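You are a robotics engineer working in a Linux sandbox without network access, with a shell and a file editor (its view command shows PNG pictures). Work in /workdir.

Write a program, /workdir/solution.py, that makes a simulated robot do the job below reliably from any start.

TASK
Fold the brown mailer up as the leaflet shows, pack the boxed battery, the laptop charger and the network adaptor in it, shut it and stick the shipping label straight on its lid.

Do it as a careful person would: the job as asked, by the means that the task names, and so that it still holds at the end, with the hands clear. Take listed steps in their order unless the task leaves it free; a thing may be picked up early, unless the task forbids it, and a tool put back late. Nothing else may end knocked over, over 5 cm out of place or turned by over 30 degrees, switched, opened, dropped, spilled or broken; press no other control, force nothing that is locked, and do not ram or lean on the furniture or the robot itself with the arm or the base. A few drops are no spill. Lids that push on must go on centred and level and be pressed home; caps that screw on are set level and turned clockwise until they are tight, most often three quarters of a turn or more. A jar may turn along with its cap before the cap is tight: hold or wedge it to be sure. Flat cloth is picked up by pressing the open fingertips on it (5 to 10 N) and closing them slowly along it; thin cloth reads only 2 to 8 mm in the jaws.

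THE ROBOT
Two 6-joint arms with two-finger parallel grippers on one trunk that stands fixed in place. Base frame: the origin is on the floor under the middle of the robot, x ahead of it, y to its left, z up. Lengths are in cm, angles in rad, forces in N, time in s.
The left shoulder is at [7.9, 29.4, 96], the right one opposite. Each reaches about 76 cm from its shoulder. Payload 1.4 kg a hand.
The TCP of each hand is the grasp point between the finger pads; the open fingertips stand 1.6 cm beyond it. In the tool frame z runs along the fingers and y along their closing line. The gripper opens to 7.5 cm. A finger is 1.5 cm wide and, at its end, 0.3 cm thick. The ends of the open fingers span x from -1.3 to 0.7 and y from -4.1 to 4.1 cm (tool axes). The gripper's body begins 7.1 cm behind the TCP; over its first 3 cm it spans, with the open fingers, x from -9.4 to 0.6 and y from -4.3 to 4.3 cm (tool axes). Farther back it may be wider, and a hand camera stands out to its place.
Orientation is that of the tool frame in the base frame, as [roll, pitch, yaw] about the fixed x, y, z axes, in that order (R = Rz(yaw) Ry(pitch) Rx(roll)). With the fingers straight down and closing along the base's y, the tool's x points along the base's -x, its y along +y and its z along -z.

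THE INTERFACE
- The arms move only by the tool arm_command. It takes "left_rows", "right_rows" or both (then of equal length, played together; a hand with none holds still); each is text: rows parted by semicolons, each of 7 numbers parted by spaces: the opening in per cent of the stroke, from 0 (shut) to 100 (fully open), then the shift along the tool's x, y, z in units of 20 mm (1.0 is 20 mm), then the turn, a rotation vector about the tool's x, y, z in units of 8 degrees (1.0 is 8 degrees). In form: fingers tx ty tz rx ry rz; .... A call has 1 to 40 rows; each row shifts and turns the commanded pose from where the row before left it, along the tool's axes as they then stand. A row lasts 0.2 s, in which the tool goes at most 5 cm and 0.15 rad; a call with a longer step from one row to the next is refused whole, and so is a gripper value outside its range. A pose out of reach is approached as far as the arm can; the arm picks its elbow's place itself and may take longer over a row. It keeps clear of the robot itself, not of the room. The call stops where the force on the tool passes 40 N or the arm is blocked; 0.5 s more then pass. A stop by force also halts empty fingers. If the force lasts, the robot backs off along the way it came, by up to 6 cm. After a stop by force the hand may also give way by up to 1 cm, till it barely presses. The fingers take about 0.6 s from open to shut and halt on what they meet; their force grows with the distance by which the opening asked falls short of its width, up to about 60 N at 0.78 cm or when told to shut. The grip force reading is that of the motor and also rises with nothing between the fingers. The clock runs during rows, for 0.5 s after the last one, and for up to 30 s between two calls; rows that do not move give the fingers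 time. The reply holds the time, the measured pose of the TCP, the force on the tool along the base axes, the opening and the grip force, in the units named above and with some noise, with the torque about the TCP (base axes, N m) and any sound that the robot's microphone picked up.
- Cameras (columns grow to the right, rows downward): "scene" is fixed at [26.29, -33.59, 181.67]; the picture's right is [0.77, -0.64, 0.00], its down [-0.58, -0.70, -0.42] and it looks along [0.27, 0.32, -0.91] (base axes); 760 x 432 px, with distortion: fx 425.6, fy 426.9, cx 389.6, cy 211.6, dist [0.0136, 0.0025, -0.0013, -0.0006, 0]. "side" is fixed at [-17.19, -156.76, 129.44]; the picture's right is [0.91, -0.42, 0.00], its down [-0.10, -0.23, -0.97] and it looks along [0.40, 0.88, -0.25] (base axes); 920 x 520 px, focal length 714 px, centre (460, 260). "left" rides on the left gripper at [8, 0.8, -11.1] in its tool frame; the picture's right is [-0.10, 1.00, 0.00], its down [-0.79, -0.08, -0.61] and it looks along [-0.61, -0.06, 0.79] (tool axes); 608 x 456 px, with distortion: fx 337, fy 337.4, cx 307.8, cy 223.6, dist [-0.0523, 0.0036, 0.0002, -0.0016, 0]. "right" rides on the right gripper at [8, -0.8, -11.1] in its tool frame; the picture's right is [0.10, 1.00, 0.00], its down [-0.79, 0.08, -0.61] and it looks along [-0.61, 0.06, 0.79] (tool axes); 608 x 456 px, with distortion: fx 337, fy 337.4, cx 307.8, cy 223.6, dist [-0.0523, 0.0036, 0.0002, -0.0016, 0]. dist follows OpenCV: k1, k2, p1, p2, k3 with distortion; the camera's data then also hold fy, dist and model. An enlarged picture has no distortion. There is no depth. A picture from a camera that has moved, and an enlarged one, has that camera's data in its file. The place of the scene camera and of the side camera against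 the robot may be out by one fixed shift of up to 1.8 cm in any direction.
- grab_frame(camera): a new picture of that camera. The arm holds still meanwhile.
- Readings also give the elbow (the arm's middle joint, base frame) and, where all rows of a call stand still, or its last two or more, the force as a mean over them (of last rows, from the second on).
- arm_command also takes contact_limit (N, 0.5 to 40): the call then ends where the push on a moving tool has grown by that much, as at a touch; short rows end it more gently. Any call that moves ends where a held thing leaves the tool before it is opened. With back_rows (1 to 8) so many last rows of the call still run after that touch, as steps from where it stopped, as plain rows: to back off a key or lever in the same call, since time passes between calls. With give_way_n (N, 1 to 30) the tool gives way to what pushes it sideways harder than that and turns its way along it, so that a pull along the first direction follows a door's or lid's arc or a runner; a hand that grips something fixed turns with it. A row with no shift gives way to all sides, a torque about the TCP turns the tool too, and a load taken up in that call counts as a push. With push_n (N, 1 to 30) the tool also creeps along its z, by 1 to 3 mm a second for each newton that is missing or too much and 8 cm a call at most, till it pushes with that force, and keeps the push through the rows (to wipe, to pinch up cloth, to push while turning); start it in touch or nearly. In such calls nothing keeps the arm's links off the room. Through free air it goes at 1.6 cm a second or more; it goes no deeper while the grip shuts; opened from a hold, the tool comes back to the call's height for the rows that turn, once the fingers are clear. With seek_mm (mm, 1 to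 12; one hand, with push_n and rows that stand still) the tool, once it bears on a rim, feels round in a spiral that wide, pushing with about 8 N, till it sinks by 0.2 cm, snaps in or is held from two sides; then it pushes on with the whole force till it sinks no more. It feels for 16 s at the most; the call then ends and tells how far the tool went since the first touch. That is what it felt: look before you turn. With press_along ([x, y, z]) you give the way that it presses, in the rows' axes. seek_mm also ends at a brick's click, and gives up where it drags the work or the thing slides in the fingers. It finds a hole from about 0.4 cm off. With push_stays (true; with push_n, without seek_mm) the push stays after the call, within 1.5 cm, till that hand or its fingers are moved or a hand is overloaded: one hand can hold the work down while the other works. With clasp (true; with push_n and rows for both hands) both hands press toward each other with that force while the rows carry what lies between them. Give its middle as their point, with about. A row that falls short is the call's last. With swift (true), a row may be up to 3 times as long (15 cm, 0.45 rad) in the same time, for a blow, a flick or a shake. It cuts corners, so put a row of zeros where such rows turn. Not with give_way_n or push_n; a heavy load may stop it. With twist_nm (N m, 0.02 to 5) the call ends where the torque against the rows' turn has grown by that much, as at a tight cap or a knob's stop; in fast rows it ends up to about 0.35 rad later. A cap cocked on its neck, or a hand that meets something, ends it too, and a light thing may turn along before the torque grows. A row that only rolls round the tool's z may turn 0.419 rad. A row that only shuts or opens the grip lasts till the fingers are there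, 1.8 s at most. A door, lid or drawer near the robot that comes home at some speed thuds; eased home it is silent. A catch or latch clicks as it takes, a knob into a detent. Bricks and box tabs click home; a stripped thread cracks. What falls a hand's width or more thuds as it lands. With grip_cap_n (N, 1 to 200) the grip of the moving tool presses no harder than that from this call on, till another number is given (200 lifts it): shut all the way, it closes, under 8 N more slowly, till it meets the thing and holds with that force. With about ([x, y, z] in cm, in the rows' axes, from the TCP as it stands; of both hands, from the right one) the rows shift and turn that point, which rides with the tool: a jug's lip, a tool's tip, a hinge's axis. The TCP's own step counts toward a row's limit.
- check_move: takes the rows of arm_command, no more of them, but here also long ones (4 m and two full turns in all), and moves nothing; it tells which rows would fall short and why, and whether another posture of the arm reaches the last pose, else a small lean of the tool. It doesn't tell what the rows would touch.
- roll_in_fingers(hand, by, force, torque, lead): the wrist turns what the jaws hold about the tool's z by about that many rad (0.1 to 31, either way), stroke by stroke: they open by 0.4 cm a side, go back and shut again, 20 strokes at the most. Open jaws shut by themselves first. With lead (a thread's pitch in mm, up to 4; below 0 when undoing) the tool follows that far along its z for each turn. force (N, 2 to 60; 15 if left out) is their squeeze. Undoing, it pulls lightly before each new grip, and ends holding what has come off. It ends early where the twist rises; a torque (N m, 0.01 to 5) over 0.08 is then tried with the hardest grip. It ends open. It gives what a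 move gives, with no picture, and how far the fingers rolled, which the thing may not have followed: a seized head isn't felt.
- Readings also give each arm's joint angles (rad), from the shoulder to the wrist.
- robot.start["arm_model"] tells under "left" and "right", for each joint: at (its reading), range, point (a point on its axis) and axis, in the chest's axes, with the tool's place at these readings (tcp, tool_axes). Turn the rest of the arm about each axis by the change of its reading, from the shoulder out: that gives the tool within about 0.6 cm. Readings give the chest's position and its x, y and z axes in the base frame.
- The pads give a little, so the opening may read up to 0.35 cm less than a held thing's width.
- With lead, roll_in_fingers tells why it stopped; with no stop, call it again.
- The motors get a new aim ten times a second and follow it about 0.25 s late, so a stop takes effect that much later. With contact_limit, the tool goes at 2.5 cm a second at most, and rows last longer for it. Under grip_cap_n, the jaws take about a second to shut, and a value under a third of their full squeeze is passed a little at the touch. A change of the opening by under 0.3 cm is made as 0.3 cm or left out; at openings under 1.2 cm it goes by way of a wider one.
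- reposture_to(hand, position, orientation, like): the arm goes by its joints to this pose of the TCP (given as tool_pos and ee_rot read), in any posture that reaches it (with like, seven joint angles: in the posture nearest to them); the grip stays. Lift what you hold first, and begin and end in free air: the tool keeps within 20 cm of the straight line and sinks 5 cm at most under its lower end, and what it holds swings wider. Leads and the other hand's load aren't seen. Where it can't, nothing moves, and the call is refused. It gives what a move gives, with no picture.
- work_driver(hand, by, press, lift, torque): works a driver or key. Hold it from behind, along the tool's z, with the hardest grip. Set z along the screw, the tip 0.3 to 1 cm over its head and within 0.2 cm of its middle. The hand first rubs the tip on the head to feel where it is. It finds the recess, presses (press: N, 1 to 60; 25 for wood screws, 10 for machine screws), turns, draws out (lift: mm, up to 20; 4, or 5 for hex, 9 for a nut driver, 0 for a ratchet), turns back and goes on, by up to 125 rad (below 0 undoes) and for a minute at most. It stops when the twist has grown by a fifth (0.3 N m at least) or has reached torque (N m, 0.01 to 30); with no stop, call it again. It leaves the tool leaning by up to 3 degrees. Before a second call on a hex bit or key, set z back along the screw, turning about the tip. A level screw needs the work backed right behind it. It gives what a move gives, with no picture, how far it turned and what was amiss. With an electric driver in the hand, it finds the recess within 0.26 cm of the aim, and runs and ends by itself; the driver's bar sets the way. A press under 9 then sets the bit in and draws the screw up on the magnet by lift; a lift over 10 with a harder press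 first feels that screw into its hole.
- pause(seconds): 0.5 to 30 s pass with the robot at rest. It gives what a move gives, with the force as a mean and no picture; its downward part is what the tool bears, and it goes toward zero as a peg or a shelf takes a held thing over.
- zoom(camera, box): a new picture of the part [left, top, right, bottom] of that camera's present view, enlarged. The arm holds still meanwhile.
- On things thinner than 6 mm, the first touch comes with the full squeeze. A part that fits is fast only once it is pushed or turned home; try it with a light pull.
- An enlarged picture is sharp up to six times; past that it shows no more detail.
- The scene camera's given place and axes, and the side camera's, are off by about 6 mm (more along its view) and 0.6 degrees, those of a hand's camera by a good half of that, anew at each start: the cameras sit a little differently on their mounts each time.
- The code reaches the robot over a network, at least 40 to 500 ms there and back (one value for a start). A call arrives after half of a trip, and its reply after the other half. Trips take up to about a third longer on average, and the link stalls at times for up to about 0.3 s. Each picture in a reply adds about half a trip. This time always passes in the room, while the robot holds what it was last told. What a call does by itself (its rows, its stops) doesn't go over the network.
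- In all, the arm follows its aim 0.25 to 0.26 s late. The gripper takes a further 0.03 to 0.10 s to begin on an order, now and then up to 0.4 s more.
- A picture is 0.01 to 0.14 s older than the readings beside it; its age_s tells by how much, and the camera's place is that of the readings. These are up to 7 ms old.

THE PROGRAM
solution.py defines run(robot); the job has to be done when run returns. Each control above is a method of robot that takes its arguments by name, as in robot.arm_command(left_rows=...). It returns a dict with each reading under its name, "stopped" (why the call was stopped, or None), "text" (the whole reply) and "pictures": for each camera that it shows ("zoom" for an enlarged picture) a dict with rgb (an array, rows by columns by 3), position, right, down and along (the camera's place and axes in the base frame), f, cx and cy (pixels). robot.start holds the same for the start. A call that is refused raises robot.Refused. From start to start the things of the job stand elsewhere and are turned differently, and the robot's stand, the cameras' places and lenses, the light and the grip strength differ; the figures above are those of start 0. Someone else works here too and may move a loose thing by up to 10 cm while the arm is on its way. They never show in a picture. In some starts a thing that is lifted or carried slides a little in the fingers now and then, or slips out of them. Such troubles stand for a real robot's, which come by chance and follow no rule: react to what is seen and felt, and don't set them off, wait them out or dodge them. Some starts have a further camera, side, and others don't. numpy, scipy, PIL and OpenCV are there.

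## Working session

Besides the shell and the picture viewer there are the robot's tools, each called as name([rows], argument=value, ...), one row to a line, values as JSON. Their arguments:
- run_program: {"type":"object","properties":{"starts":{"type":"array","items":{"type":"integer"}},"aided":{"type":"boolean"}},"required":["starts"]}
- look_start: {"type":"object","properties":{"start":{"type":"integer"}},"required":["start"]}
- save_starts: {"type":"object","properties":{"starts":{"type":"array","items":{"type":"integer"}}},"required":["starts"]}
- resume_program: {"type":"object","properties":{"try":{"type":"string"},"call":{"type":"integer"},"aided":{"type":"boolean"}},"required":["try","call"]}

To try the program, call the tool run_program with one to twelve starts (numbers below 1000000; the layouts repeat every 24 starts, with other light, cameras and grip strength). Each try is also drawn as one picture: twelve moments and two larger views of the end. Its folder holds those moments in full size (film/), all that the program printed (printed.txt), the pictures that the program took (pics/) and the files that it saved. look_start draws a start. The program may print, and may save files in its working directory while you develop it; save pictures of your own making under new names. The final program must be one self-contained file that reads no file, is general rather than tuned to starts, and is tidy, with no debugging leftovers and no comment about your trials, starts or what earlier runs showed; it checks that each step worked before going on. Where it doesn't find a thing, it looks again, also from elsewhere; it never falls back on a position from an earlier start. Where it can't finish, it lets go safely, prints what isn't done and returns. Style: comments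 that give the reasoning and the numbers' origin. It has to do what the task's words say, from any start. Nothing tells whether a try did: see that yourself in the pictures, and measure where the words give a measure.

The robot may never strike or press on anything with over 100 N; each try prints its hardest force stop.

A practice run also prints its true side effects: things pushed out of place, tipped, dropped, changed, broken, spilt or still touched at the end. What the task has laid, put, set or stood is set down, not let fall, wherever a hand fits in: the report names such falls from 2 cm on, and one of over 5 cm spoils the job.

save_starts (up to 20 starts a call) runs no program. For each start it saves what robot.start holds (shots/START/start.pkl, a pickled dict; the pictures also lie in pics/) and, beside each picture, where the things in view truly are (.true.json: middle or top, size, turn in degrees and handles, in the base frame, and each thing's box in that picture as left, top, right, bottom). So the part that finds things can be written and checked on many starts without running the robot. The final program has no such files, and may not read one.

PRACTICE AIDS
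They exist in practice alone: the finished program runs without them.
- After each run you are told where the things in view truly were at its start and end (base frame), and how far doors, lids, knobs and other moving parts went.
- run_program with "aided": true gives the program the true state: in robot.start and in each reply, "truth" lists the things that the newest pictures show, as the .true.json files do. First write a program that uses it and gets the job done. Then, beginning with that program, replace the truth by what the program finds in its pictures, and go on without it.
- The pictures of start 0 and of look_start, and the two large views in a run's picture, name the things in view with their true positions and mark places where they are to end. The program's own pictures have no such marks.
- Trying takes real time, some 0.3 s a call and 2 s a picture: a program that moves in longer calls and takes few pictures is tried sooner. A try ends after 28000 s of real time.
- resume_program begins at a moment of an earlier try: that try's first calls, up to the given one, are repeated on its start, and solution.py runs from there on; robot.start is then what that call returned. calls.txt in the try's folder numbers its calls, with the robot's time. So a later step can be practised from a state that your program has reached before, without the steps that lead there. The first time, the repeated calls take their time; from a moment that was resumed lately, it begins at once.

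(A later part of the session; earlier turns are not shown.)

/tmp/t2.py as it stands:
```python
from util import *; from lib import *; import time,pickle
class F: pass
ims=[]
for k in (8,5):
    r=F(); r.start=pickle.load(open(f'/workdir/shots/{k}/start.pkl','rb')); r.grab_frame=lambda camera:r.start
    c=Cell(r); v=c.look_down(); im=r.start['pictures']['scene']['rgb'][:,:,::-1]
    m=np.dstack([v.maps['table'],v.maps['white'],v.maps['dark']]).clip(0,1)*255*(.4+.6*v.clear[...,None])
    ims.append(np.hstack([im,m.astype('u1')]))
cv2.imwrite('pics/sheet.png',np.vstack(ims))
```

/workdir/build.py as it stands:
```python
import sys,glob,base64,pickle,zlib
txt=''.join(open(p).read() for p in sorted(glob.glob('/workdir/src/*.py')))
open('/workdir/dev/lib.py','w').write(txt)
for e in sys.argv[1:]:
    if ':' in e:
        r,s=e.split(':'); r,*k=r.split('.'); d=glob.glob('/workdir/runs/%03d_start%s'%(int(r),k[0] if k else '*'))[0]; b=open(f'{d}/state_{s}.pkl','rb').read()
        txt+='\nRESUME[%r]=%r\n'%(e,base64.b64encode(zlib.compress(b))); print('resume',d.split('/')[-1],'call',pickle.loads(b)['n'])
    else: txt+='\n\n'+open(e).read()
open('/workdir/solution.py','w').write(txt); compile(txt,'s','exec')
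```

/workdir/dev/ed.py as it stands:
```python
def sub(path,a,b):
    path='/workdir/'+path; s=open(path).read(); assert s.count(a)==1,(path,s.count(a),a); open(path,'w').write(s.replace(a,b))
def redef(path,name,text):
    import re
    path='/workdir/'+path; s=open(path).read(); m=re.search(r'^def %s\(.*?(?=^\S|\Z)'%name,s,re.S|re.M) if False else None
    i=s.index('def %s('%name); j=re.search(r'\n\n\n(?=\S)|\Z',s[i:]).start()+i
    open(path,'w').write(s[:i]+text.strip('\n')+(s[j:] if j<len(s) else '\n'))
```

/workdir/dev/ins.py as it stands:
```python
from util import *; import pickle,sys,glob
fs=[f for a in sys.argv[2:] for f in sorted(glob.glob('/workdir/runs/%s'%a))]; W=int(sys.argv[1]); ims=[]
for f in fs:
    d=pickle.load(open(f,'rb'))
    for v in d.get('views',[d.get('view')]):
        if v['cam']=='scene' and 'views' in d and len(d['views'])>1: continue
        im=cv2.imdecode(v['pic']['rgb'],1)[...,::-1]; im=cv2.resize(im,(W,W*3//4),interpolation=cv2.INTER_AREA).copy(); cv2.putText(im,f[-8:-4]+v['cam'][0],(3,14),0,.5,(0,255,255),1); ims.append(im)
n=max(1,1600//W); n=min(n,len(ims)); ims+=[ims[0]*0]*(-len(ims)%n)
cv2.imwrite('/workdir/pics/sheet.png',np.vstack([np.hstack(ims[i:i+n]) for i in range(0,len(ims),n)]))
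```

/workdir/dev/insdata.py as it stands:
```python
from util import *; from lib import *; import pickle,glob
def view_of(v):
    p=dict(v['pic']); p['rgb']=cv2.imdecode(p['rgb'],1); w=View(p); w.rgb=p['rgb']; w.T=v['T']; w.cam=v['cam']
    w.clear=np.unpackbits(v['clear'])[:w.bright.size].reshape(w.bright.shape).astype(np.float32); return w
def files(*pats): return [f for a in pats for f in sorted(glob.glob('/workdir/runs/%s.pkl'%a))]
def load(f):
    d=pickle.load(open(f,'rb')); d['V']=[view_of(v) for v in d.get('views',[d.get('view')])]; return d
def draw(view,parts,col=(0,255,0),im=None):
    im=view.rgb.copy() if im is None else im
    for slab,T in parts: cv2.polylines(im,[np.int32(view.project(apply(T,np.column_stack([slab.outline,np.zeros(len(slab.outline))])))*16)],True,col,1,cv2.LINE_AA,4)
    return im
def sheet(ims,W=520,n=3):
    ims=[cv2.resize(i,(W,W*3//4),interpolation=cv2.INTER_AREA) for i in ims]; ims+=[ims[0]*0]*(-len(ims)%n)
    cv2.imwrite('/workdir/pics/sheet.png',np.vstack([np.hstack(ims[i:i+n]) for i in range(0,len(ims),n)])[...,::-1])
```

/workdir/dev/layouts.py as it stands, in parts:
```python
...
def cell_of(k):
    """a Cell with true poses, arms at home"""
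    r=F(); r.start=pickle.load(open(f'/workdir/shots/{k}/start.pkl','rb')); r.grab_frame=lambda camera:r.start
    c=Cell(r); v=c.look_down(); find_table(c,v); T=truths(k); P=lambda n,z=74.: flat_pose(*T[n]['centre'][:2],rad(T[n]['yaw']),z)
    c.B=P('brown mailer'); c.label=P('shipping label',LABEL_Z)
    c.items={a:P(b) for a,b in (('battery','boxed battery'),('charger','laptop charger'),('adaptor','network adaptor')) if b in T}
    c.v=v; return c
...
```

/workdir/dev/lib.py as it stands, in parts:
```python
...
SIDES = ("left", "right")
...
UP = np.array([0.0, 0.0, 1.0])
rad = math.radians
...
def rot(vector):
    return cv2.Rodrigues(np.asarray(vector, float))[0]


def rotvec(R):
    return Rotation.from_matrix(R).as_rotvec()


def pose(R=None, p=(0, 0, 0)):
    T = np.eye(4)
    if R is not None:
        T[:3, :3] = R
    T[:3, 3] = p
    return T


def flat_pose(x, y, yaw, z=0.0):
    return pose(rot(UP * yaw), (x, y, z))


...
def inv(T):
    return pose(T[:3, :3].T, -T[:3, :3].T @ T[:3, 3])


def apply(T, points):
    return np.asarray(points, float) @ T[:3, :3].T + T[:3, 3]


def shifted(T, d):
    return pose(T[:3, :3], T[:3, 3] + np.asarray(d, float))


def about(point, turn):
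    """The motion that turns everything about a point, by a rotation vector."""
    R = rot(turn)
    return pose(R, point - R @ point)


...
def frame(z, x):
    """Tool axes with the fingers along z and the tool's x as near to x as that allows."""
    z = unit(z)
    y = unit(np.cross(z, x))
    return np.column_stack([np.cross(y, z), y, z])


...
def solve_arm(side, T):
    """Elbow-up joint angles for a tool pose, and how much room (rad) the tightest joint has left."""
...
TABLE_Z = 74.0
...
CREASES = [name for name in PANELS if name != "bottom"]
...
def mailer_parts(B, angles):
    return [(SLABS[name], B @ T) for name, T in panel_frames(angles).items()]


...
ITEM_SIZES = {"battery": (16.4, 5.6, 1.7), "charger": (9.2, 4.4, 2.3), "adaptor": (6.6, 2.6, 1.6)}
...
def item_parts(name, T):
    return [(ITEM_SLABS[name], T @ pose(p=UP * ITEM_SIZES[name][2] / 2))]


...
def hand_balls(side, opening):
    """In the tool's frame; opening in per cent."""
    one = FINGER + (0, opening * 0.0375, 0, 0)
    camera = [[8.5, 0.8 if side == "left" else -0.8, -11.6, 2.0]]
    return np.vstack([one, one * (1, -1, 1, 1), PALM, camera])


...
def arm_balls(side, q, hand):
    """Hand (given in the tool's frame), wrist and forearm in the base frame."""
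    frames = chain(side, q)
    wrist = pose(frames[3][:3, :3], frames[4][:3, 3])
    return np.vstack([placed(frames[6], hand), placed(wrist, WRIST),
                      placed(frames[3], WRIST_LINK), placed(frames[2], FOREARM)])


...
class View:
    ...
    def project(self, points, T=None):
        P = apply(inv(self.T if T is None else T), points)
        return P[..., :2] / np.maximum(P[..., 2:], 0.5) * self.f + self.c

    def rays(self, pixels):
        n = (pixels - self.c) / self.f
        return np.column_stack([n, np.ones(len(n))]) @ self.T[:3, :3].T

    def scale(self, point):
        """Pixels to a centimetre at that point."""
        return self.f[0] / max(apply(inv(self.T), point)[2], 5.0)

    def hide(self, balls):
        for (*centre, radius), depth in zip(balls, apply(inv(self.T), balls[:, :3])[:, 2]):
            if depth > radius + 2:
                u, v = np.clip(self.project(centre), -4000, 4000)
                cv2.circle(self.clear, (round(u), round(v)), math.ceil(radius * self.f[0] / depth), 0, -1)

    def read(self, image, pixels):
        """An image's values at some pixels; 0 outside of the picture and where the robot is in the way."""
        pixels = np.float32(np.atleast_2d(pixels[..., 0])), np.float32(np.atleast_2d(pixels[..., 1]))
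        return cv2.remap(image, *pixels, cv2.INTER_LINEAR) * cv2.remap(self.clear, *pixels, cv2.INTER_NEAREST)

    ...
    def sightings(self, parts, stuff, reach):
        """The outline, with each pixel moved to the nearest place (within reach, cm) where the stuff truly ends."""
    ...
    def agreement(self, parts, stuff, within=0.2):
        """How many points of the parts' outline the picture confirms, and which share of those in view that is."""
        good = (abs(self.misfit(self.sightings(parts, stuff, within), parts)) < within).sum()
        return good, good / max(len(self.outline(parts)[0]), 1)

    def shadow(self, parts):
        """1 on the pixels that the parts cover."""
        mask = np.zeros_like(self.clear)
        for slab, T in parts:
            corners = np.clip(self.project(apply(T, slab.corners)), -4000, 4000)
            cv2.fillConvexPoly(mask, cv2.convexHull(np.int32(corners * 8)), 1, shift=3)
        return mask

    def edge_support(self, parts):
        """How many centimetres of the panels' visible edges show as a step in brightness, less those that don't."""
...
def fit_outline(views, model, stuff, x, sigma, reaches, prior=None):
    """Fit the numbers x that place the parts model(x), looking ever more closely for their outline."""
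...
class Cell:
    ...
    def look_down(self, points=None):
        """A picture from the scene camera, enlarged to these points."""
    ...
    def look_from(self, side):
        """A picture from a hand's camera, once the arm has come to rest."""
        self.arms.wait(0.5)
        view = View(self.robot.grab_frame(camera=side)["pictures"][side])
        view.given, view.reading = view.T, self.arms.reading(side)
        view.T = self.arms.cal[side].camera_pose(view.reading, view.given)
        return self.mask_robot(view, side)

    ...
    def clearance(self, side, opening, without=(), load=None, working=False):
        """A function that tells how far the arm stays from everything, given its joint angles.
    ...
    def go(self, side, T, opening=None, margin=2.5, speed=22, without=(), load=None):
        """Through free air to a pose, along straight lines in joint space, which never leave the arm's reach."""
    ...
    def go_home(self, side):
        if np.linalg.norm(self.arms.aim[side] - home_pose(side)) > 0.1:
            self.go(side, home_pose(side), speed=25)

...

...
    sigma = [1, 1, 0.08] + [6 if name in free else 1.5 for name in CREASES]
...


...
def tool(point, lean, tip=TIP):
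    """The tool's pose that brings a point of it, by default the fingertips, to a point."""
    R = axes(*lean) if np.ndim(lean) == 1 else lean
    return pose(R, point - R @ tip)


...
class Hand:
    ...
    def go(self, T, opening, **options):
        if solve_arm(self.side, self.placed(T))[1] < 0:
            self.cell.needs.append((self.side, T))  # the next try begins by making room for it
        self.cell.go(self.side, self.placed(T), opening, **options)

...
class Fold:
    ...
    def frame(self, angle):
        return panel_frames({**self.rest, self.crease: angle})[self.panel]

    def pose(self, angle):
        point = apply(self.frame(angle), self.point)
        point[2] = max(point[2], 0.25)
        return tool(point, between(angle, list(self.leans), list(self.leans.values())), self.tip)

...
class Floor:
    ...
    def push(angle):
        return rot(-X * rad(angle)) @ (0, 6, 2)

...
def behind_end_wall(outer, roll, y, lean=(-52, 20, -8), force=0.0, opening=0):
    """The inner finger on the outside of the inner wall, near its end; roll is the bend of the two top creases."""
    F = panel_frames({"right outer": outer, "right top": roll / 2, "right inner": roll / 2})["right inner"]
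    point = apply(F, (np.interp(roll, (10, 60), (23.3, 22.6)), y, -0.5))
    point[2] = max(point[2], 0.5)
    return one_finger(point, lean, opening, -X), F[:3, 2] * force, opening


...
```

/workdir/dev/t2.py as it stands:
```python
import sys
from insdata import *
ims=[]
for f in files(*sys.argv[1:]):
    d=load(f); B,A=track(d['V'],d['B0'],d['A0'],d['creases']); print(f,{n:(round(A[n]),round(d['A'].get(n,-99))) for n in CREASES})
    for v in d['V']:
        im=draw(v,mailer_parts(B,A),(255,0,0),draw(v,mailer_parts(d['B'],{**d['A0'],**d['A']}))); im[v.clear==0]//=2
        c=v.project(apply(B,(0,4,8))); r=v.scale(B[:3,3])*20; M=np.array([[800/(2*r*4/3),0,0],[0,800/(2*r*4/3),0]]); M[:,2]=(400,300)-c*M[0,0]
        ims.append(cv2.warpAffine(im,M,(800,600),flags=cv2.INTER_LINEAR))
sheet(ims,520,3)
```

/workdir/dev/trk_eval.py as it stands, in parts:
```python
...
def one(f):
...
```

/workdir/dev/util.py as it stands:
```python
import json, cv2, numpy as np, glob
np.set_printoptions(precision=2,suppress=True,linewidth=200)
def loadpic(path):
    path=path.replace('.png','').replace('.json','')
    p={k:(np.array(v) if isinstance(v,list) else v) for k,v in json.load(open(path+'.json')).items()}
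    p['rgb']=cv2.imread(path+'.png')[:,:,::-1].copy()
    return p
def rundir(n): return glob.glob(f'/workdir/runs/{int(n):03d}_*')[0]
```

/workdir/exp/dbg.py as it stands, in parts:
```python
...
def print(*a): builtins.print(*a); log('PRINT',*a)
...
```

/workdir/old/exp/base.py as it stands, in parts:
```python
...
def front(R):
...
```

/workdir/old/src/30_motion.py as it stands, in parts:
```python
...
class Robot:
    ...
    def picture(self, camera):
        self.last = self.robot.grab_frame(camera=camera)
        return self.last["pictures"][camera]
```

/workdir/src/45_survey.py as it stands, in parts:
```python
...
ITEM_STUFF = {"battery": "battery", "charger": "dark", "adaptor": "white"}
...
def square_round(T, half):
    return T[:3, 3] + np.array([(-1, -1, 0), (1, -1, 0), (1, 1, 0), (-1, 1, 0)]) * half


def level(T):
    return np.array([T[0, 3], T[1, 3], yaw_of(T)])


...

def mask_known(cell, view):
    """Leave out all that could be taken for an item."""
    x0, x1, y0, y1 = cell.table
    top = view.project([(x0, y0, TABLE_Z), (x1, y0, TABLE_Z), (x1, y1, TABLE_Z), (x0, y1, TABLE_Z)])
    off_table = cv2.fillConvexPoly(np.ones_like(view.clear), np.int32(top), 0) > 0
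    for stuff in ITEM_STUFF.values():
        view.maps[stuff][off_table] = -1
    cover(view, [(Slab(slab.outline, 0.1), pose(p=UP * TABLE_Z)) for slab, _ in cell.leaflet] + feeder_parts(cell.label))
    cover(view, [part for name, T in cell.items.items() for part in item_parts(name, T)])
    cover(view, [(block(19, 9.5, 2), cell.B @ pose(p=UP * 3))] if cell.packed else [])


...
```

View /workdir/pics/sheet.png

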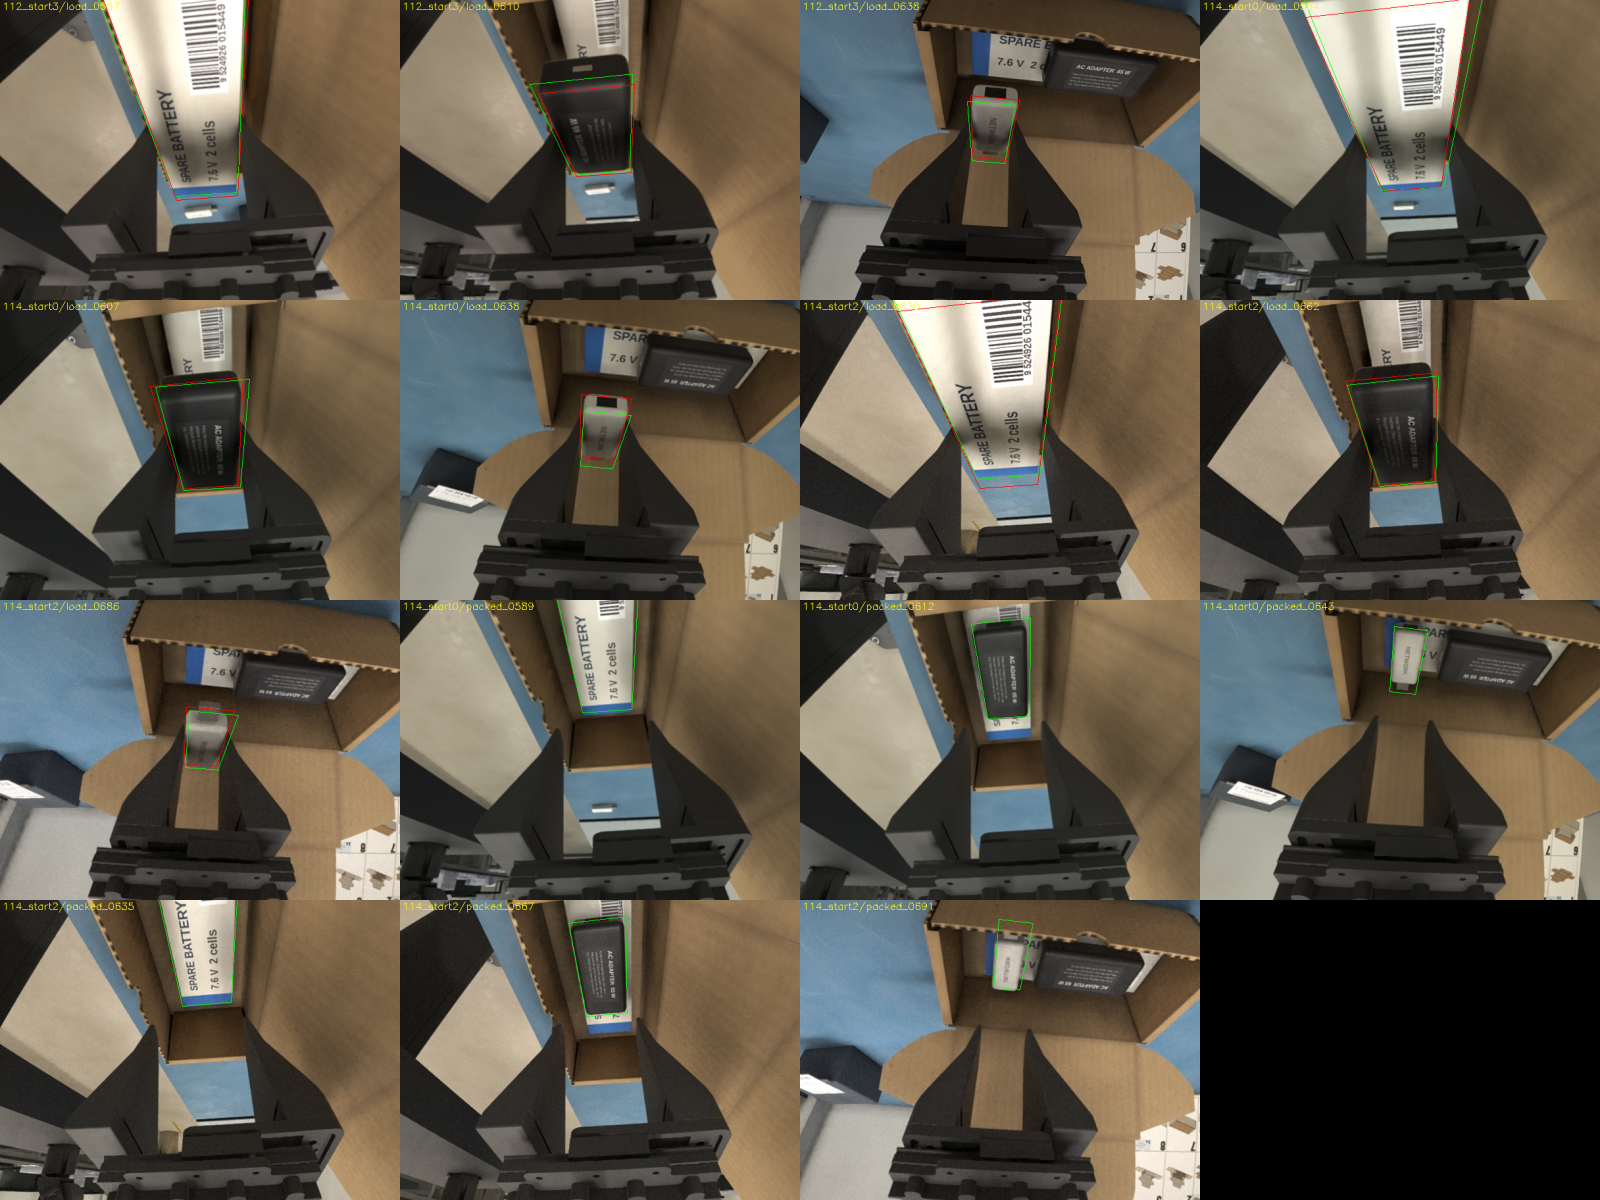

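```bash
cd /workdir; cat > src/48_track.py <<'E'


# ---------------------------------------------------------------------------
# Seeing where the mailer lies and how far its creases are folded
# ---------------------------------------------------------------------------
TRAVEL = {"front": (0, 100), "back": (0, 100), "lid": (-40, 92), "flap": (-10, 110), "ear": (-25, 115),
          "outer": (0, 90), "inner": (0, 92), "wing": (-10, 110)}
# Where a hand's camera looks from, in the mailer's frame: along its length, and into it from the front.
EYES = ((40, -6, 26), (18, -19, 36))


def covered(views, parts):
    """The cardboard that the parts cover in some pictures, less all else that they cover (cm2)."""
    return sum(np.vdot(view.shadow(parts), view.maps["brown"] * view.clear) / view.scale(parts[0][1][:3, 3]) ** 2
               for view in views)


def likeness(views, B, angles):
    parts = mailer_parts(B, angles)
    return covered(views, parts) + sum(view.edge_support(parts) for view in views)


def fit_mailer(views, B, angles, free, reaches):
    """Refine a state that is nearly right. Any crease may have given a little, the free ones a lot."""
    def state(x):
        return flat_pose(*x[:3], TABLE_Z), dict(zip(CREASES, x[3:]))

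    x = np.concatenate([level(B), [angles[name] for name in CREASES]])
    sigma = [1, 1, 0.08] + [6 if name in free else 1.0 for name in CREASES]
    return state(fit_outline(views, lambda x: mailer_parts(*state(x)), "brown", x, sigma, reaches)[0])


def place_mailer(view, B, angles):
    """The mailer's pose from the scene camera alone, even if it has been pushed or turned a good way.
    From so far off a shift on the table is a plain shift in the picture."""
    shrink, middle, best = view.scale(B[:3, 3]) / 1.5, apply(B, (0, 3, 0)), (-np.inf, B)

    def small(image):
        return cv2.resize(image, None, fx=1 / shrink, fy=1 / shrink, interpolation=cv2.INTER_AREA)

    brown = np.pad(small(view.maps["brown"] * view.clear), 24)
    for turn in np.radians(np.arange(-48, 49, 4)):
        turned = about(middle, UP * turn) @ B
        _, top, _, corner = cv2.minMaxLoc(cv2.matchTemplate(brown, small(view.shadow(mailer_parts(turned, angles))), cv2.TM_CCORR))
        ray = view.rays(view.project(middle)[None] + (np.array(corner) - 24) * shrink)[0]
        step = view.T[:3, 3] + ray * (middle[2] - view.T[2, 3]) / ray[2] - middle
        best = max(best, (top, shifted(turned, step)), key=lambda option: option[0])
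    near, far = (fit_mailer([view], T, angles, (), (2.5, 1.2, 0.6))[0] for T in (B, best[1]))
    # A panel that isn't folded as expected would also fit a little better elsewhere.
    return far if likeness([view], far, angles) > likeness([view], near, angles) + 25 else near


def scan_creases(views, B, expected, creases):
    """Try the creases over their whole travel. One that doesn't show stays as it was expected."""
    def settings(name, step):
        # The top of an end wall is so narrow that its two creases count as one.
        low, high = TRAVEL[name.split()[-1]]
        return [dict.fromkeys([name, name.replace("inner", "top")], a) for a in np.arange(low, high + 1.0, step)]

    def worth(angles):
        return likeness(views, B, angles) - 0.1 * sum(min(abs(angles[name] - expected[name]), 30) for name in creases)

    def one_by_one(angles):
        for name in creases:
            angles = max([angles] + [{**angles, **setting} for setting in settings(name, 5)], key=worth)
        return angles

    options = [one_by_one(expected)]
    for a, b in (("back", "lid"), ("lid", "flap"), ("left outer", "left inner"), ("right outer", "right inner")):
        if a in creases and b in creases:
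            grid = [{**options[0], **first, **second} for first in settings(a, 10) for second in settings(b, 10)]
            grid.sort(key=lambda angles: -covered(views, mailer_parts(B, angles)))
            options.append(one_by_one(max(grid[:15], key=worth)))
    return max(options, key=worth)


def track(views, B, angles, creases):
    B = place_mailer(views[0], B, angles)
    B = fit_mailer(views, B, angles, creases, (1.2, 0.6))[0]
    angles = scan_creases(views, B, angles, [name for name in CREASES if name in creases and "top" not in name])
    return fit_mailer(views, B, angles, creases, (1.0, 0.5, 0.4))


def watch(cell, side, eye):
    """A hand's picture of the mailer from about this place, or None if the arm can't get there."""
    gap, best = cell.clearance(side, 0), (1.5, None)
    eye, target = apply(cell.B, np.multiply([eye, (3, 2, 7)], (1 if side == "right" else -1, 1, 1)))
    for roll in np.radians(np.arange(0, 360, 20)):
        # What the fingers leave free of the picture lies 24 degrees off their direction.
        R = frame(target - eye, UP) @ rot(UP * roll) @ rot(Y * rad(24))
        T = pose(R, eye - R @ (8, 0, -11.1))
        q, room = solve_arm(side, T)
        worth = min(15 * room, gap(q) - 2, 4) + 0.3 * abs(math.cos(roll))
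        if room > 0.1 and worth > best[0]:
            best = (worth, T)
    if best[1] is not None:
        cell.go(side, best[1], 0, margin=3, speed=25)
        return cell.look_from(side)


def inspect(cell, creases):
    """Bring the mailer's place up to date, and the angles of some creases."""
    free = [side for side in SIDES if not cell.arms.push[side].any() and side not in (cell.pinching, cell.holding)]
    for side in free:
        cell.go_home(side)
    views = [cell.look_down(square_round(cell.B @ pose(p=(0, 5, 4)), 29))]
    # The hands go round the mailer where it truly is.
    cell.B = place_mailer(views[0], cell.B, cell.angles)
    for side in free if creases else ():
        views += [watch(cell, side, eye) for eye in EYES[:3 - len(free)]]
        cell.go_home(side)
    views = [view for view in views if view is not None]
    B, angles = track(views, cell.B, cell.angles, creases)
    audit(cell, views, B, angles, creases)
    cell.B, cell.angles = B, angles
E
cat > /tmp/e.py <<'E'
from ed import *
sub('src/45_survey.py','''def mask_known(''','''def refit_item(view, name, T):
    """An item's pose from so near that part of it may be out of the picture; its width tells how far off it is."""
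    def placed_at(x):
        return T @ pose(rot([0, x[3], x[4]]), x[:3])

    def model(x):
        return item_parts(name, placed_at(x))

    x, _ = fit_outline([view], model, ITEM_STUFF[name], np.zeros(5), (1.2, 0.6, 0.3, 0.04, 0.05), (1.2, 0.8, 0.5, 0.3))
    return placed_at(x) if view.agreement(model(x), ITEM_STUFF[name], 0.2)[0] > 8 else T


def mask_known(''')
E
cd dev; PYTHONPATH=. python3 /tmp/e.py; cd ..; grep -n "^X, Y" src/*.py; python3 build.py; cat > dev/t3.py <<'E'
import sys
from insdata import *
ims=[]
for f in files(*sys.argv[1:]):
    d=load(f); v=d['V'][0]; t=d['t']; n=d['name']
    T=d['gauge']@flat_pose(*t['centre'][:2],rad(t['yaw']),t['centre'][2]-ITEM_SIZES[n][2]/2); N=d['at']@inv(d['G']); E=refit_item(v,n,N)
    im=v.rgb.copy(); im[v.clear==0]//=2
    for P,col in ((N,(255,0,0)),(E,(0,255,0))):
        s,F=item_parts(n,P)[0]; c=v.project(apply(F,s.corners)); cv2.polylines(im,[np.int32(c[4:])],True,col)
    for p in v.sightings(item_parts(n,E),ITEM_STUFF[n],.3)[2]: cv2.circle(im,np.int32(p).tolist(),2,(255,255,0),-1)
    print(f[14:-4],n,'true',(inv(N)@T)[:3,3],'est',(inv(N)@E)[:3,3],np.degrees(rotvec((inv(N)@E)[:3,:3])),v.agreement(item_parts(n,E),ITEM_STUFF[n],.2))
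    ims.append(im)
sheet(ims,480,3)
E
dev/py dev/t3.py '11[24]*/load_*'; time dev/py dev/trk_eval.py '114_*/ins_0[0-7]*' '094*/ins*' '11[02]*/ins*' | grep -v "  | ag [0-9]* 0.[5-9]" | grep -v "[0-9]\] lbe -*[01]/-1"
```

```text
src/50_hand.py:9:X, Y = np.eye(3)[:2]
112_start3/load_0587 battery true [0.67 0.09 0.02] est [ 0.29  0.16 -0.13] [-0.   -0.24 -0.3 ] (np.int64(37), np.float64(0.8043478260869565))
112_start3/load_0610 charger true [-0.71 -0.13  0.16] est [ 0.05 -0.1  -0.32] [ 0.    1.03 -0.29] (np.int64(19), np.float64(0.59375))
112_start3/load_0638 adaptor true [ 0.36 -0.13  0.1 ] est [0. 0. 0.] [0. 0. 0.] (np.int64(2), np.float64(0.14285714285714285))
114_start0/load_0584 battery true [ 1.13 -0.22  0.35] est [0.32 0.04 0.2 ] [-0.    0.42 -0.32] (np.int64(42), np.float64(0.8936170212765957))
114_start0/load_0607 charger true [-0.01 -0.21  0.18] est [ 0.05  0.04 -0.02] [-0.    0.93  0.85] (np.int64(15), np.float64(0.5))
114_start0/load_0638 adaptor true [1.06 0.09 0.16] est [0. 0. 0.] [0. 0. 0.] (np.int64(1), np.float64(0.07142857142857142))
114_start2/load_0630 battery true [-1.85  0.06 -0.11] est [-1.38 -0.11 -0.44] [-0.    1.04  0.4 ] (np.int64(38), np.float64(0.8837209302325582))
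114_start2/load_0662 charger true [0.15 0.04 0.01] est [-0.39  0.15  0.03] [-0.   -0.28  0.23] (np.int64(16), np.float64(0.5925925925925926))
114_start2/load_0686 adaptor true [ 0.14 -0.15  0.38] est [0. 0. 0.] [0. 0. 0.] (np.int64(0), np.float64(0.0))
114.0_0689 3 [-0.3  0.1 -1.5] *fl 95/79(77) *rw 85/70(70) | ag 132 0.89 | 0.8s
114.0_0746 5 [-0.2  0.1 -0. ] fl 79/69(79) | ag 135 0.80 | 0.7s
114.0_0776 5 [-0.2 -0.1  0.4] *fl 110/100(90) | ag 101 0.78 | 3.8s
114.2_0344 3 [-0.1  0.2 -0.5] *rbe 96/86(85) | ag 221 0.97 | 0.6s
114.2_0762 3 [-0.2  0.3  0.5] *fl 110/80(77) *rw 100/74(70) | ag 103 0.92 | 0.8s
094.0_0374 3 [-0.  -0.2 -0.1] *lbe 81/72(78) | ag 258 0.88 | 1.1s
094.0_0461 3 [-0.2  0.3 -0.3] rbe 74/88(75) | ag 168 0.80 | 0.7s
094.0_0481 5 [ 0.1 -0.1  0.7] rbe 88/75(88) | ag 284 0.94 | 0.7s
094.0_0503 3 [ 0.4 -0.2  0.9] lbe 71/87(72) | ag 184 0.74 | 0.7s
094.0_0545 3 [ 0.2 -0.  -0.4] lbe 90/74(90) *lt 52/63(90) *li 50/40(90) | ag 203 0.92 | 1.7s
094.0_0580 5 [-0.2  0.   0.1] lbe 74/62(74) | ag 235 0.80 | 2.7s
094.12_0254 5 [ 0.1 -0.3 -0. ] *f 15/6(1) | ag 299 0.88 | 1.1s
094.3_0212 3 [ 0.2 -0.2 -0.7] *lfe 100/89(78) | ag 229 0.81 | 1.0s
094.3_0280 3 [-0.1 -0.1  0.3] rbe 72/87(72) | ag 253 0.89 | 0.7s
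094.3_0300 5 [-0.1 -0.2  0. ] rbe 87/72(87) | ag 248 0.69 | 0.8s
094.3_0336 3 [ 0.1 -0.1 -1.2] lbe 72/88(71) | ag 247 0.90 | 0.7s
094.3_0356 5 [-0.2 -0.1 -1. ] lbe 88/71(88) | ag 266 0.75 | 2.6s
110.3_0354 3 [ 0.4 -0.2 -0.3] ro 41/32(42) | ag 172 0.66 | 1.7s
110.3_0382 5 [-0.   0.1 -0.2] *lt 90/73(1) *li 90/106(1) | ag 207 0.80 | 2.6s
112.3_0369 1 [ 0.2 -0.   0.4]  | ag 135 0.49 | 0.3s
112.3_0440 3 [ 0.5 -0.8 -0.2] *lt 10/85(90) *li 10/94(90) | ag 116 0.63 | 1.6s
112.3_0491 3 [-0.4  0.1 -0.7] *rt 90/70(90) *ri 90/107(90) | ag 80 0.54 | 1.7s
112.3_0517 1 [-0.3 -0.  -0.9]  | ag 99 0.46 | 0.3s
181 rms [0.22 0.2  0.63] mean [-0.07  0.03 -0.25]
front 0.5±2.3 back 0.1±2.0 lid 1.2±4.1 flap 0.6±9.2 ear -1.7±4.8 outer 0.7±1.5 top -1.0±15.7 inner 0.0±14.9 wing 1.4±4.6
real	1m41.746s
user	3m16.579s
sys	0m1.288s
```

View /workdir/pics/sheet.png

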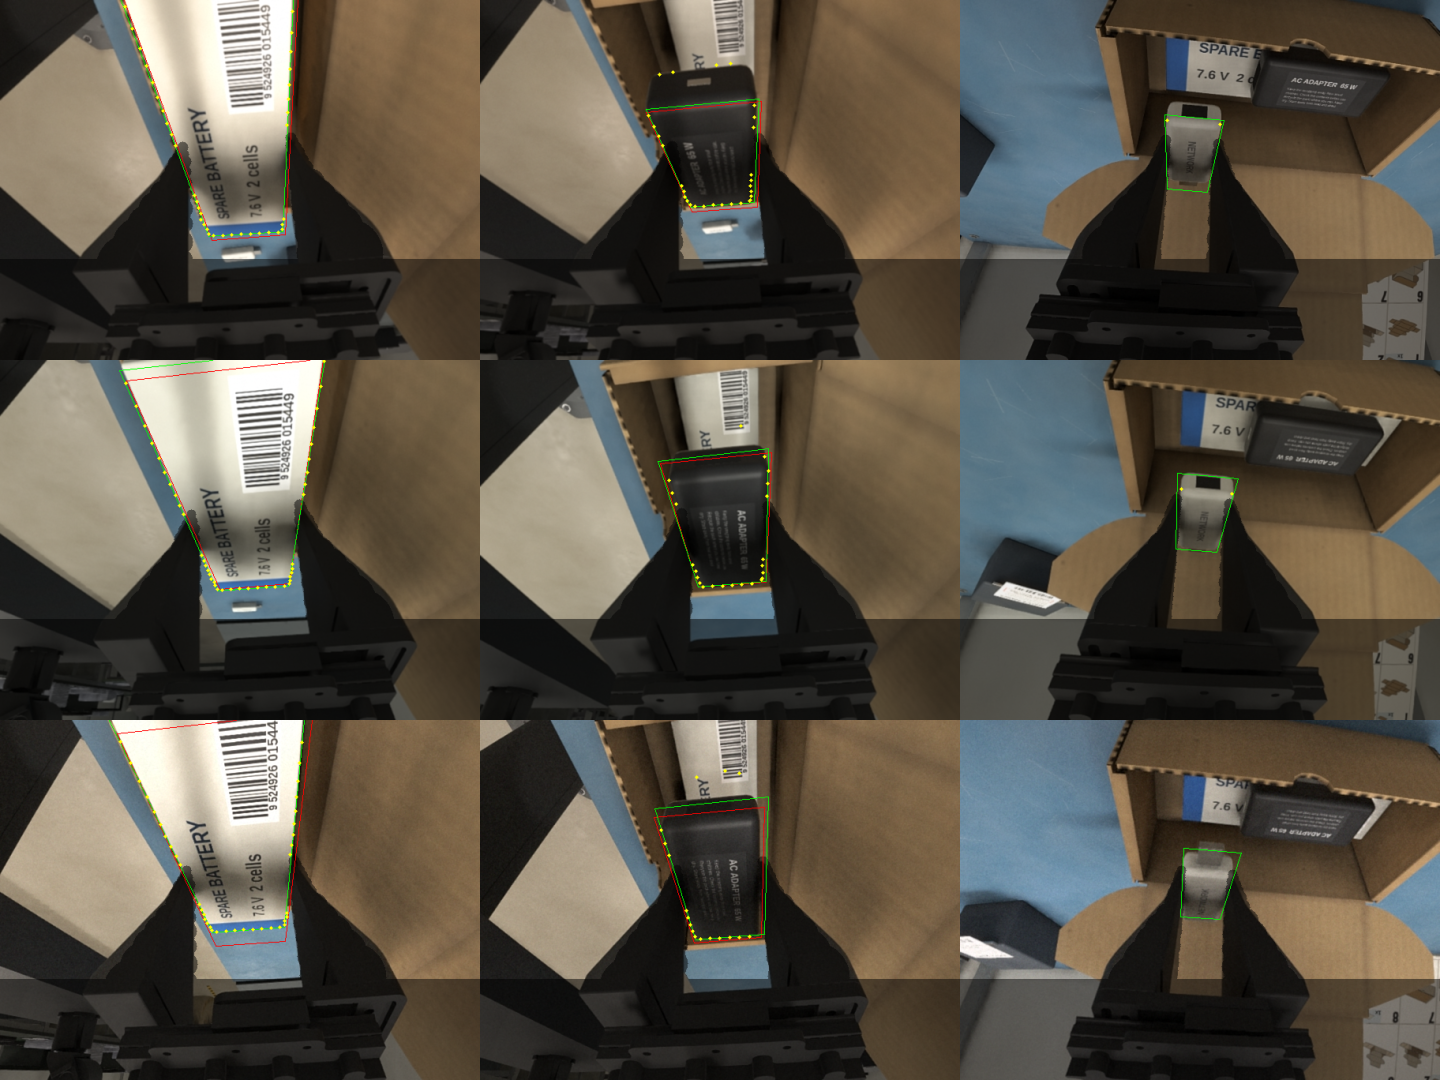

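```bash
cd /workdir; cat dev/layouts.py | cut -c1-220; cat > dev/t4.py <<'E'
from layouts import *
import collections
P=[]
for k in range(24):
    c=cell_of(k); v=c.overhead; P.append(v.T[:3,3]); B=flat_pose(41,0,rad(-90),74); row=[]
    for side in SIDES:
        for lean in (0,20,40):
            G=tool((0,0,.7),(-lean,0,90)); I=B@flat_pose(0,0,0 if side=='right' else math.pi,9.8); T=I@G
            balls=arm_balls(side,solve_arm(side,T)[0],hand_balls(side,75)); v.clear[:]=1; v.hide(balls+(0,0,0,.8))
            n=[int((v.read(v.clear,v.project(apply(I,[(s*8.2,y,1.7) for y in np.linspace(-2.6,2.6,8)])))>0).sum()) for s in (-1,1)]
            row.append(n)
    print(k,v.T[:3,3].round(),row)
E
dev/py dev/t4.py
```

```text
from util import *; from lib import *; import pickle
def truths(k):
    T={}
    for c in ('scene','side','left','right'):
        for t in json.load(open(f'/workdir/shots/{k}/pics/000_{c}.true.json'))['things']: T.setdefault(t['name'],t)
    return T
class F: pass
def cell_of(k):
    """a Cell with true poses, arms at home"""
    r=F(); r.start=pickle.load(open(f'/workdir/shots/{k}/start.pkl','rb')); r.grab_frame=lambda camera:r.start
    c=Cell(r); v=c.look_down(); find_table(c,v); T=truths(k); P=lambda n,z=74.: flat_pose(*T[n]['centre'][:2],rad(T[n]['yaw']),z)
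    c.B=P('brown mailer'); c.label=P('shipping label',LABEL_Z)
    c.items={a:P(b) for a,b in (('battery','boxed battery'),('charger','laptop charger'),('adaptor','network adaptor')) if b in T}
    c.v=v; return c
S=3.0
px=lambda P: np.round(np.stack([(66-P[...,1])*S,(100-P[...,0])*S],-1)).astype(np.int32)
def canvas(c,k):
    im=np.full((int(92*S),int(132*S),3),255,np.uint8); x0,x1,y0,y1=c.table
    cv2.fillConvexPoly(im,px(np.array([(x0,y0),(x1,y0),(x1,y1),(x0,y1)])),(235,215,195))
    for x in range(20,100,10): cv2.line(im,tuple(px(np.array([x,66]))),tuple(px(np.array([x,-66]))),(200,200,200),1)
    for y in range(-60,61,20): cv2.line(im,tuple(px(np.array([0,y]))),tuple(px(np.array([100,y]))),(200,200,200),1)
    for s in SIDES: cv2.circle(im,tuple(px(SHOULDER[s])),int(49*S),(0,160,0),1)
    cv2.putText(im,str(k),(5,20),0,.7,(0,0,0),2); return im
def draw(im,parts,col,fill=True):
    for s,T in parts:
        o=px(apply(T,np.c_[s.outline,np.zeros(len(s.outline))]))
        cv2.fillConvexPoly(im,o,col) if fill else cv2.polylines(im,[o],True,col,1)
def scene(c,k):
    im=canvas(c,k); draw(im,mailer_parts(c.B,{}),(90,150,200)); draw(im,c.leaflet,(160,160,160)); draw(im,feeder_parts(c.label)[:1],(40,40,40)); draw(im,feeder_parts(c.label)[1:],(255,255,255))
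    for n,T in c.items.items(): draw(im,item_parts(n,T),{'battery':(255,80,0),'charger':(0,0,0),'adaptor':(0,0,255)}[n])
    return im
def sheet(ims,name,cols=4):
    while len(ims)%cols: ims.append(ims[0]*0)
    cv2.imwrite(f'/workdir/pics/{name}.png',np.vstack([np.hstack(ims[i:i+cols]) for i in range(0,len(ims),cols)]))
if __name__=='__main__':
    sheet([scene(cell_of(k),k) for k in range(24)],'lay')
0 [ 26. -34. 182.] [[6, 0], [8, 0], [8, 0], [0, 7], [0, 4], [8, 0]]
1 [  0. -25. 215.] [[0, 0], [8, 5], [8, 0], [0, 6], [0, 0], [8, 0]]
2 [ 14.   2. 188.] [[0, 0], [8, 0], [8, 1], [0, 0], [8, 0], [8, 1]]
3 [ 46.  -3. 184.] [[0, 1], [8, 0], [8, 0], [0, 0], [8, 0], [8, 0]]
4 [ 11.  -9. 215.] [[0, 0], [8, 0], [8, 1], [0, 1], [6, 0], [8, 0]]
5 [ 18. -14. 178.] [[0, 0], [8, 3], [8, 0], [0, 4], [0, 0], [8, 0]]
6 [ 29.  11. 191.] [[0, 3], [0, 0], [8, 0], [0, 0], [8, 0], [8, 0]]
7 [ 30.   0. 180.] [[0, 1], [8, 0], [8, 0], [0, 2], [8, 0], [8, 0]]
8 [ 68. -38. 219.] [[0, 5], [8, 0], [8, 0], [0, 4], [0, 3], [8, 4]]
9 [ 55. -13. 185.] [[0, 4], [8, 2], [8, 0], [0, 1], [0, 4], [8, 0]]
10 [ 75. -43. 167.] [[8, 8], [8, 1], [8, 0], [0, 8], [0, 4], [1, 6]]
11 [ 20.  -6. 190.] [[0, 0], [8, 0], [8, 0], [0, 1], [4, 0], [8, 0]]
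12 [  9.  24. 219.] [[0, 5], [0, 0], [8, 0], [0, 0], [8, 3], [8, 0]]
13 [  1. -10. 221.] [[0, 0], [8, 2], [8, 1], [0, 0], [4, 0], [8, 2]]
14 [ 20.   1. 184.] [[0, 0], [8, 0], [8, 0], [0, 0], [8, 0], [8, 0]]
15 [ 39.  19. 192.] [[0, 2], [0, 3], [8, 0], [0, 1], [8, 0], [8, 0]]
16 [ 58.  -3. 188.] [[0, 2], [8, 4], [8, 0], [0, 2], [6, 4], [8, 0]]
17 [ 26. -11. 184.] [[0, 0], [8, 0], [8, 0], [0, 3], [0, 0], [8, 0]]
18 [ -9. -11. 213.] [[0, 0], [8, 7], [8, 1], [0, 0], [7, 0], [8, 5]]
19 [ 24.  -8. 182.] [[0, 0], [8, 0], [8, 0], [0, 4], [0, 0], [8, 0]]
20 [ 64. -13. 187.] [[0, 5], [8, 5], [8, 0], [0, 3], [0, 5], [8, 0]]
21 [ 20.  -6. 185.] [[0, 0], [8, 0], [8, 0], [0, 0], [2, 0], [8, 0]]
22 [ 40. -14. 222.] [[0, 1], [8, 0], [8, 0], [0, 1], [0, 1], [8, 0]]
23 [  4. -42. 211.] [[2, 3], [8, 2], [8, 0], [0, 8], [0, 6], [8, 0]]
```

```bash
cd /workdir; dev/py dev/t2.py '112_start3/ins_0440' '112_start3/ins_0517' '094_start12/ins_0254'  2>&1 | cut -c1-200
```

```text
/workdir/runs/112_start3/ins_0440.pkl {'front': (89, 88), 'back': (87, 88), 'lid': (0, 1), 'flap': (1, -1), 'left front ear': (90, 89), 'right front ear': (88, 88), 'left back ear': (90, 89), 'right b
/workdir/runs/112_start3/ins_0517.pkl {'front': (90, 89), 'back': (90, 89), 'lid': (0, -1), 'flap': (-1, -1), 'left front ear': (89, 89), 'right front ear': (89, 89), 'left back ear': (89, 89), 'right
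/workdir/runs/094_start12/ins_0254.pkl {'front': (15, 6), 'back': (0, 0), 'lid': (0, 0), 'flap': (0, 0), 'left front ear': (0, 0), 'right front ear': (0, 0), 'left back ear': (1, 0), 'right back ear':
```

View /workdir/pics/sheet.png

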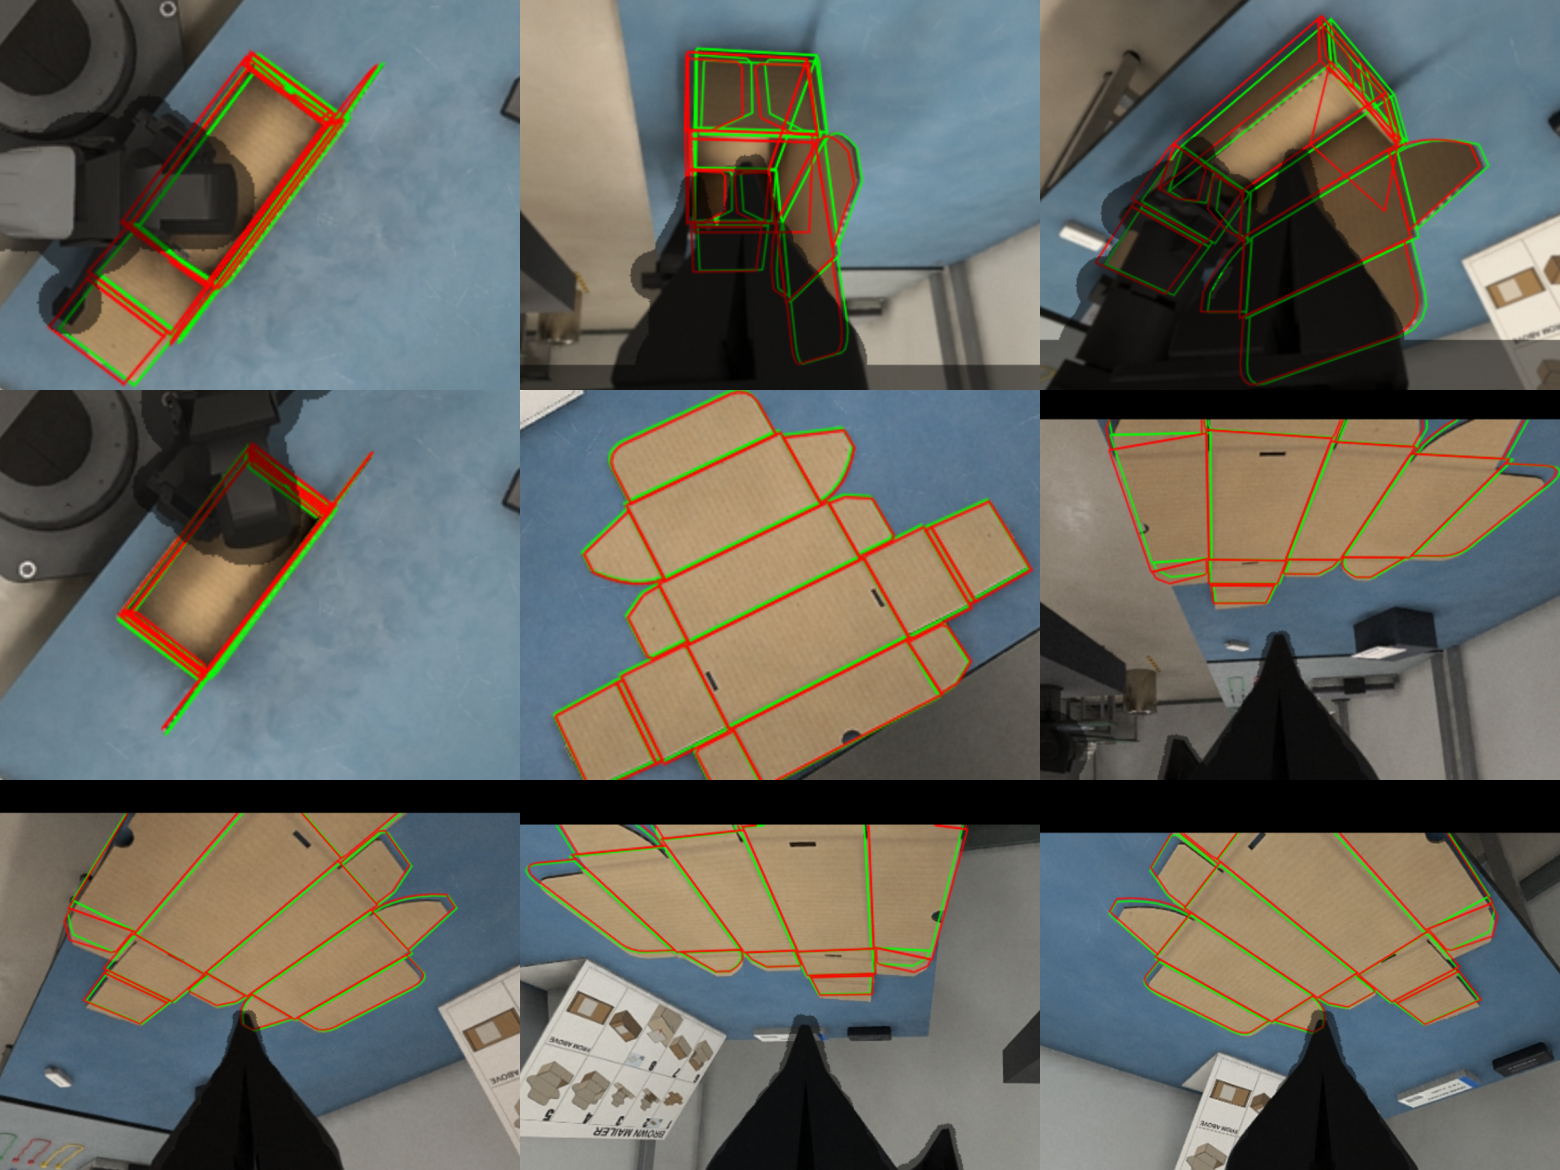

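```bash
cd /workdir; grep -h -E "held|label \[|lift|shut|label " runs/09[0-2]*/log.txt runs/10[789]*/log.txt | cut -c1-170 | tail -50; ls runs/*/label_*.pkl; cat exp/r.py | cut -c1-250 | head -40
```

```text
   shipping label [58.4, -30.0, 81.5] -102.0 0 in box [29.5 19.3  7.5]
   shipping label [56.2, -30.3, 87.9] -103.0 10 in box [30.  17.2 13.9]
   label 40 -20 right -0.0 0.1 0.8
     shut [ 2.4 -2.5  0.7] 0.03
   label 40 -20 right 0.0 0.1 0.4
     shut [ 2.8 -2.4  0.7] 0.03
   label 40 -20 right 0.1 0.2 1.1
     shut [ 2.  -2.4  0.6] 0.03
   label 40 -20 right -0.0 1.6 -1.6
     shut [ 3.6 -2.8  1. ] 0.0
   label 20 5 left 0.2 0.0 0.1
     shut [-0.8 -2.5  0.7] 0.0
   label 20 -15 left -0.3 0.0 0.8
     shut [-2.1 -2.6  0.7] 0.02
   label 20 -15 left -0.3 0.1 0.7
     shut [-2.4 -2.5  0.6] 0.02
   label 20 -15 left -0.3 0.0 0.9
     shut [-1.6 -2.7  0.7] 0.02
   label 20 -15 left -0.4 0.1 0.1
     shut [-2.7 -2.6  0.7] 0.02
   label 50 5 right 0.2 0.0 -0.3
     shut [ 0.7 -2.   0.8] 0.03
   label 40 5 left 0.1 -0.2 -0.5
     shut [-0.6 -2.2  0.5] 0.0
   label 40 5 left 0.1 -0.1 -0.2
     shut [-1.1 -2.3  0.5] 0.03
   label 40 5 left 0.2 -0.1 -0.3
     shut [-0.3 -2.4  0.5] 0.03
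   label 25 -20 right -0.1 -0.3 -1.1
     shut [ 2.4 -2.4  0.5] 0.02
   label 25 -20 right -0.1 -0.3 -0.2
runs/094_start0/label_0671.pkl
runs/094_start5/label_0283.pkl
def run(robot): steps_run(robot,STEPS,dict(hands=2,peek=0))
```

```bash
cd /workdir; tail -22 runs/109_start5/log.txt | cut -c1-170; grep -h -E "held|  label" runs/094_start[05]/log.txt | cut -c1-170;  dev/py dev/ins.py 760 '094_start[05]/label_*'
```

```text
pinch -2.0 22 20 [-2.2 -2.5  0.6] 0.0 51.1
   0 22 20 (0, 0, 3) [-2.3 -2.6  0.3] sk22 0.0 54.9 -39.8 y-96 t0 [81.5, 82.5]
   0 22 20 (0, 0, 6) [-1.9 -2.2  4.2] sk22 0.0 56.7 -40.2 y-96 t9 [84.5, 86.1]
FAIL lab Trouble('free')
   label 10 0.5 -0.0 -0.4 -0.8 -0.0 0.1 0.6
  held (-0.8, 10) [-0.4 13.6  7.3] 180 dyaw -4.3
   label 0 2.0 -0.4 -0.3 -0.7 -0.5 0.4 -0.3
  held (0.7, 0) [0.7 4.3 8.9] 0 dyaw -15.6
```

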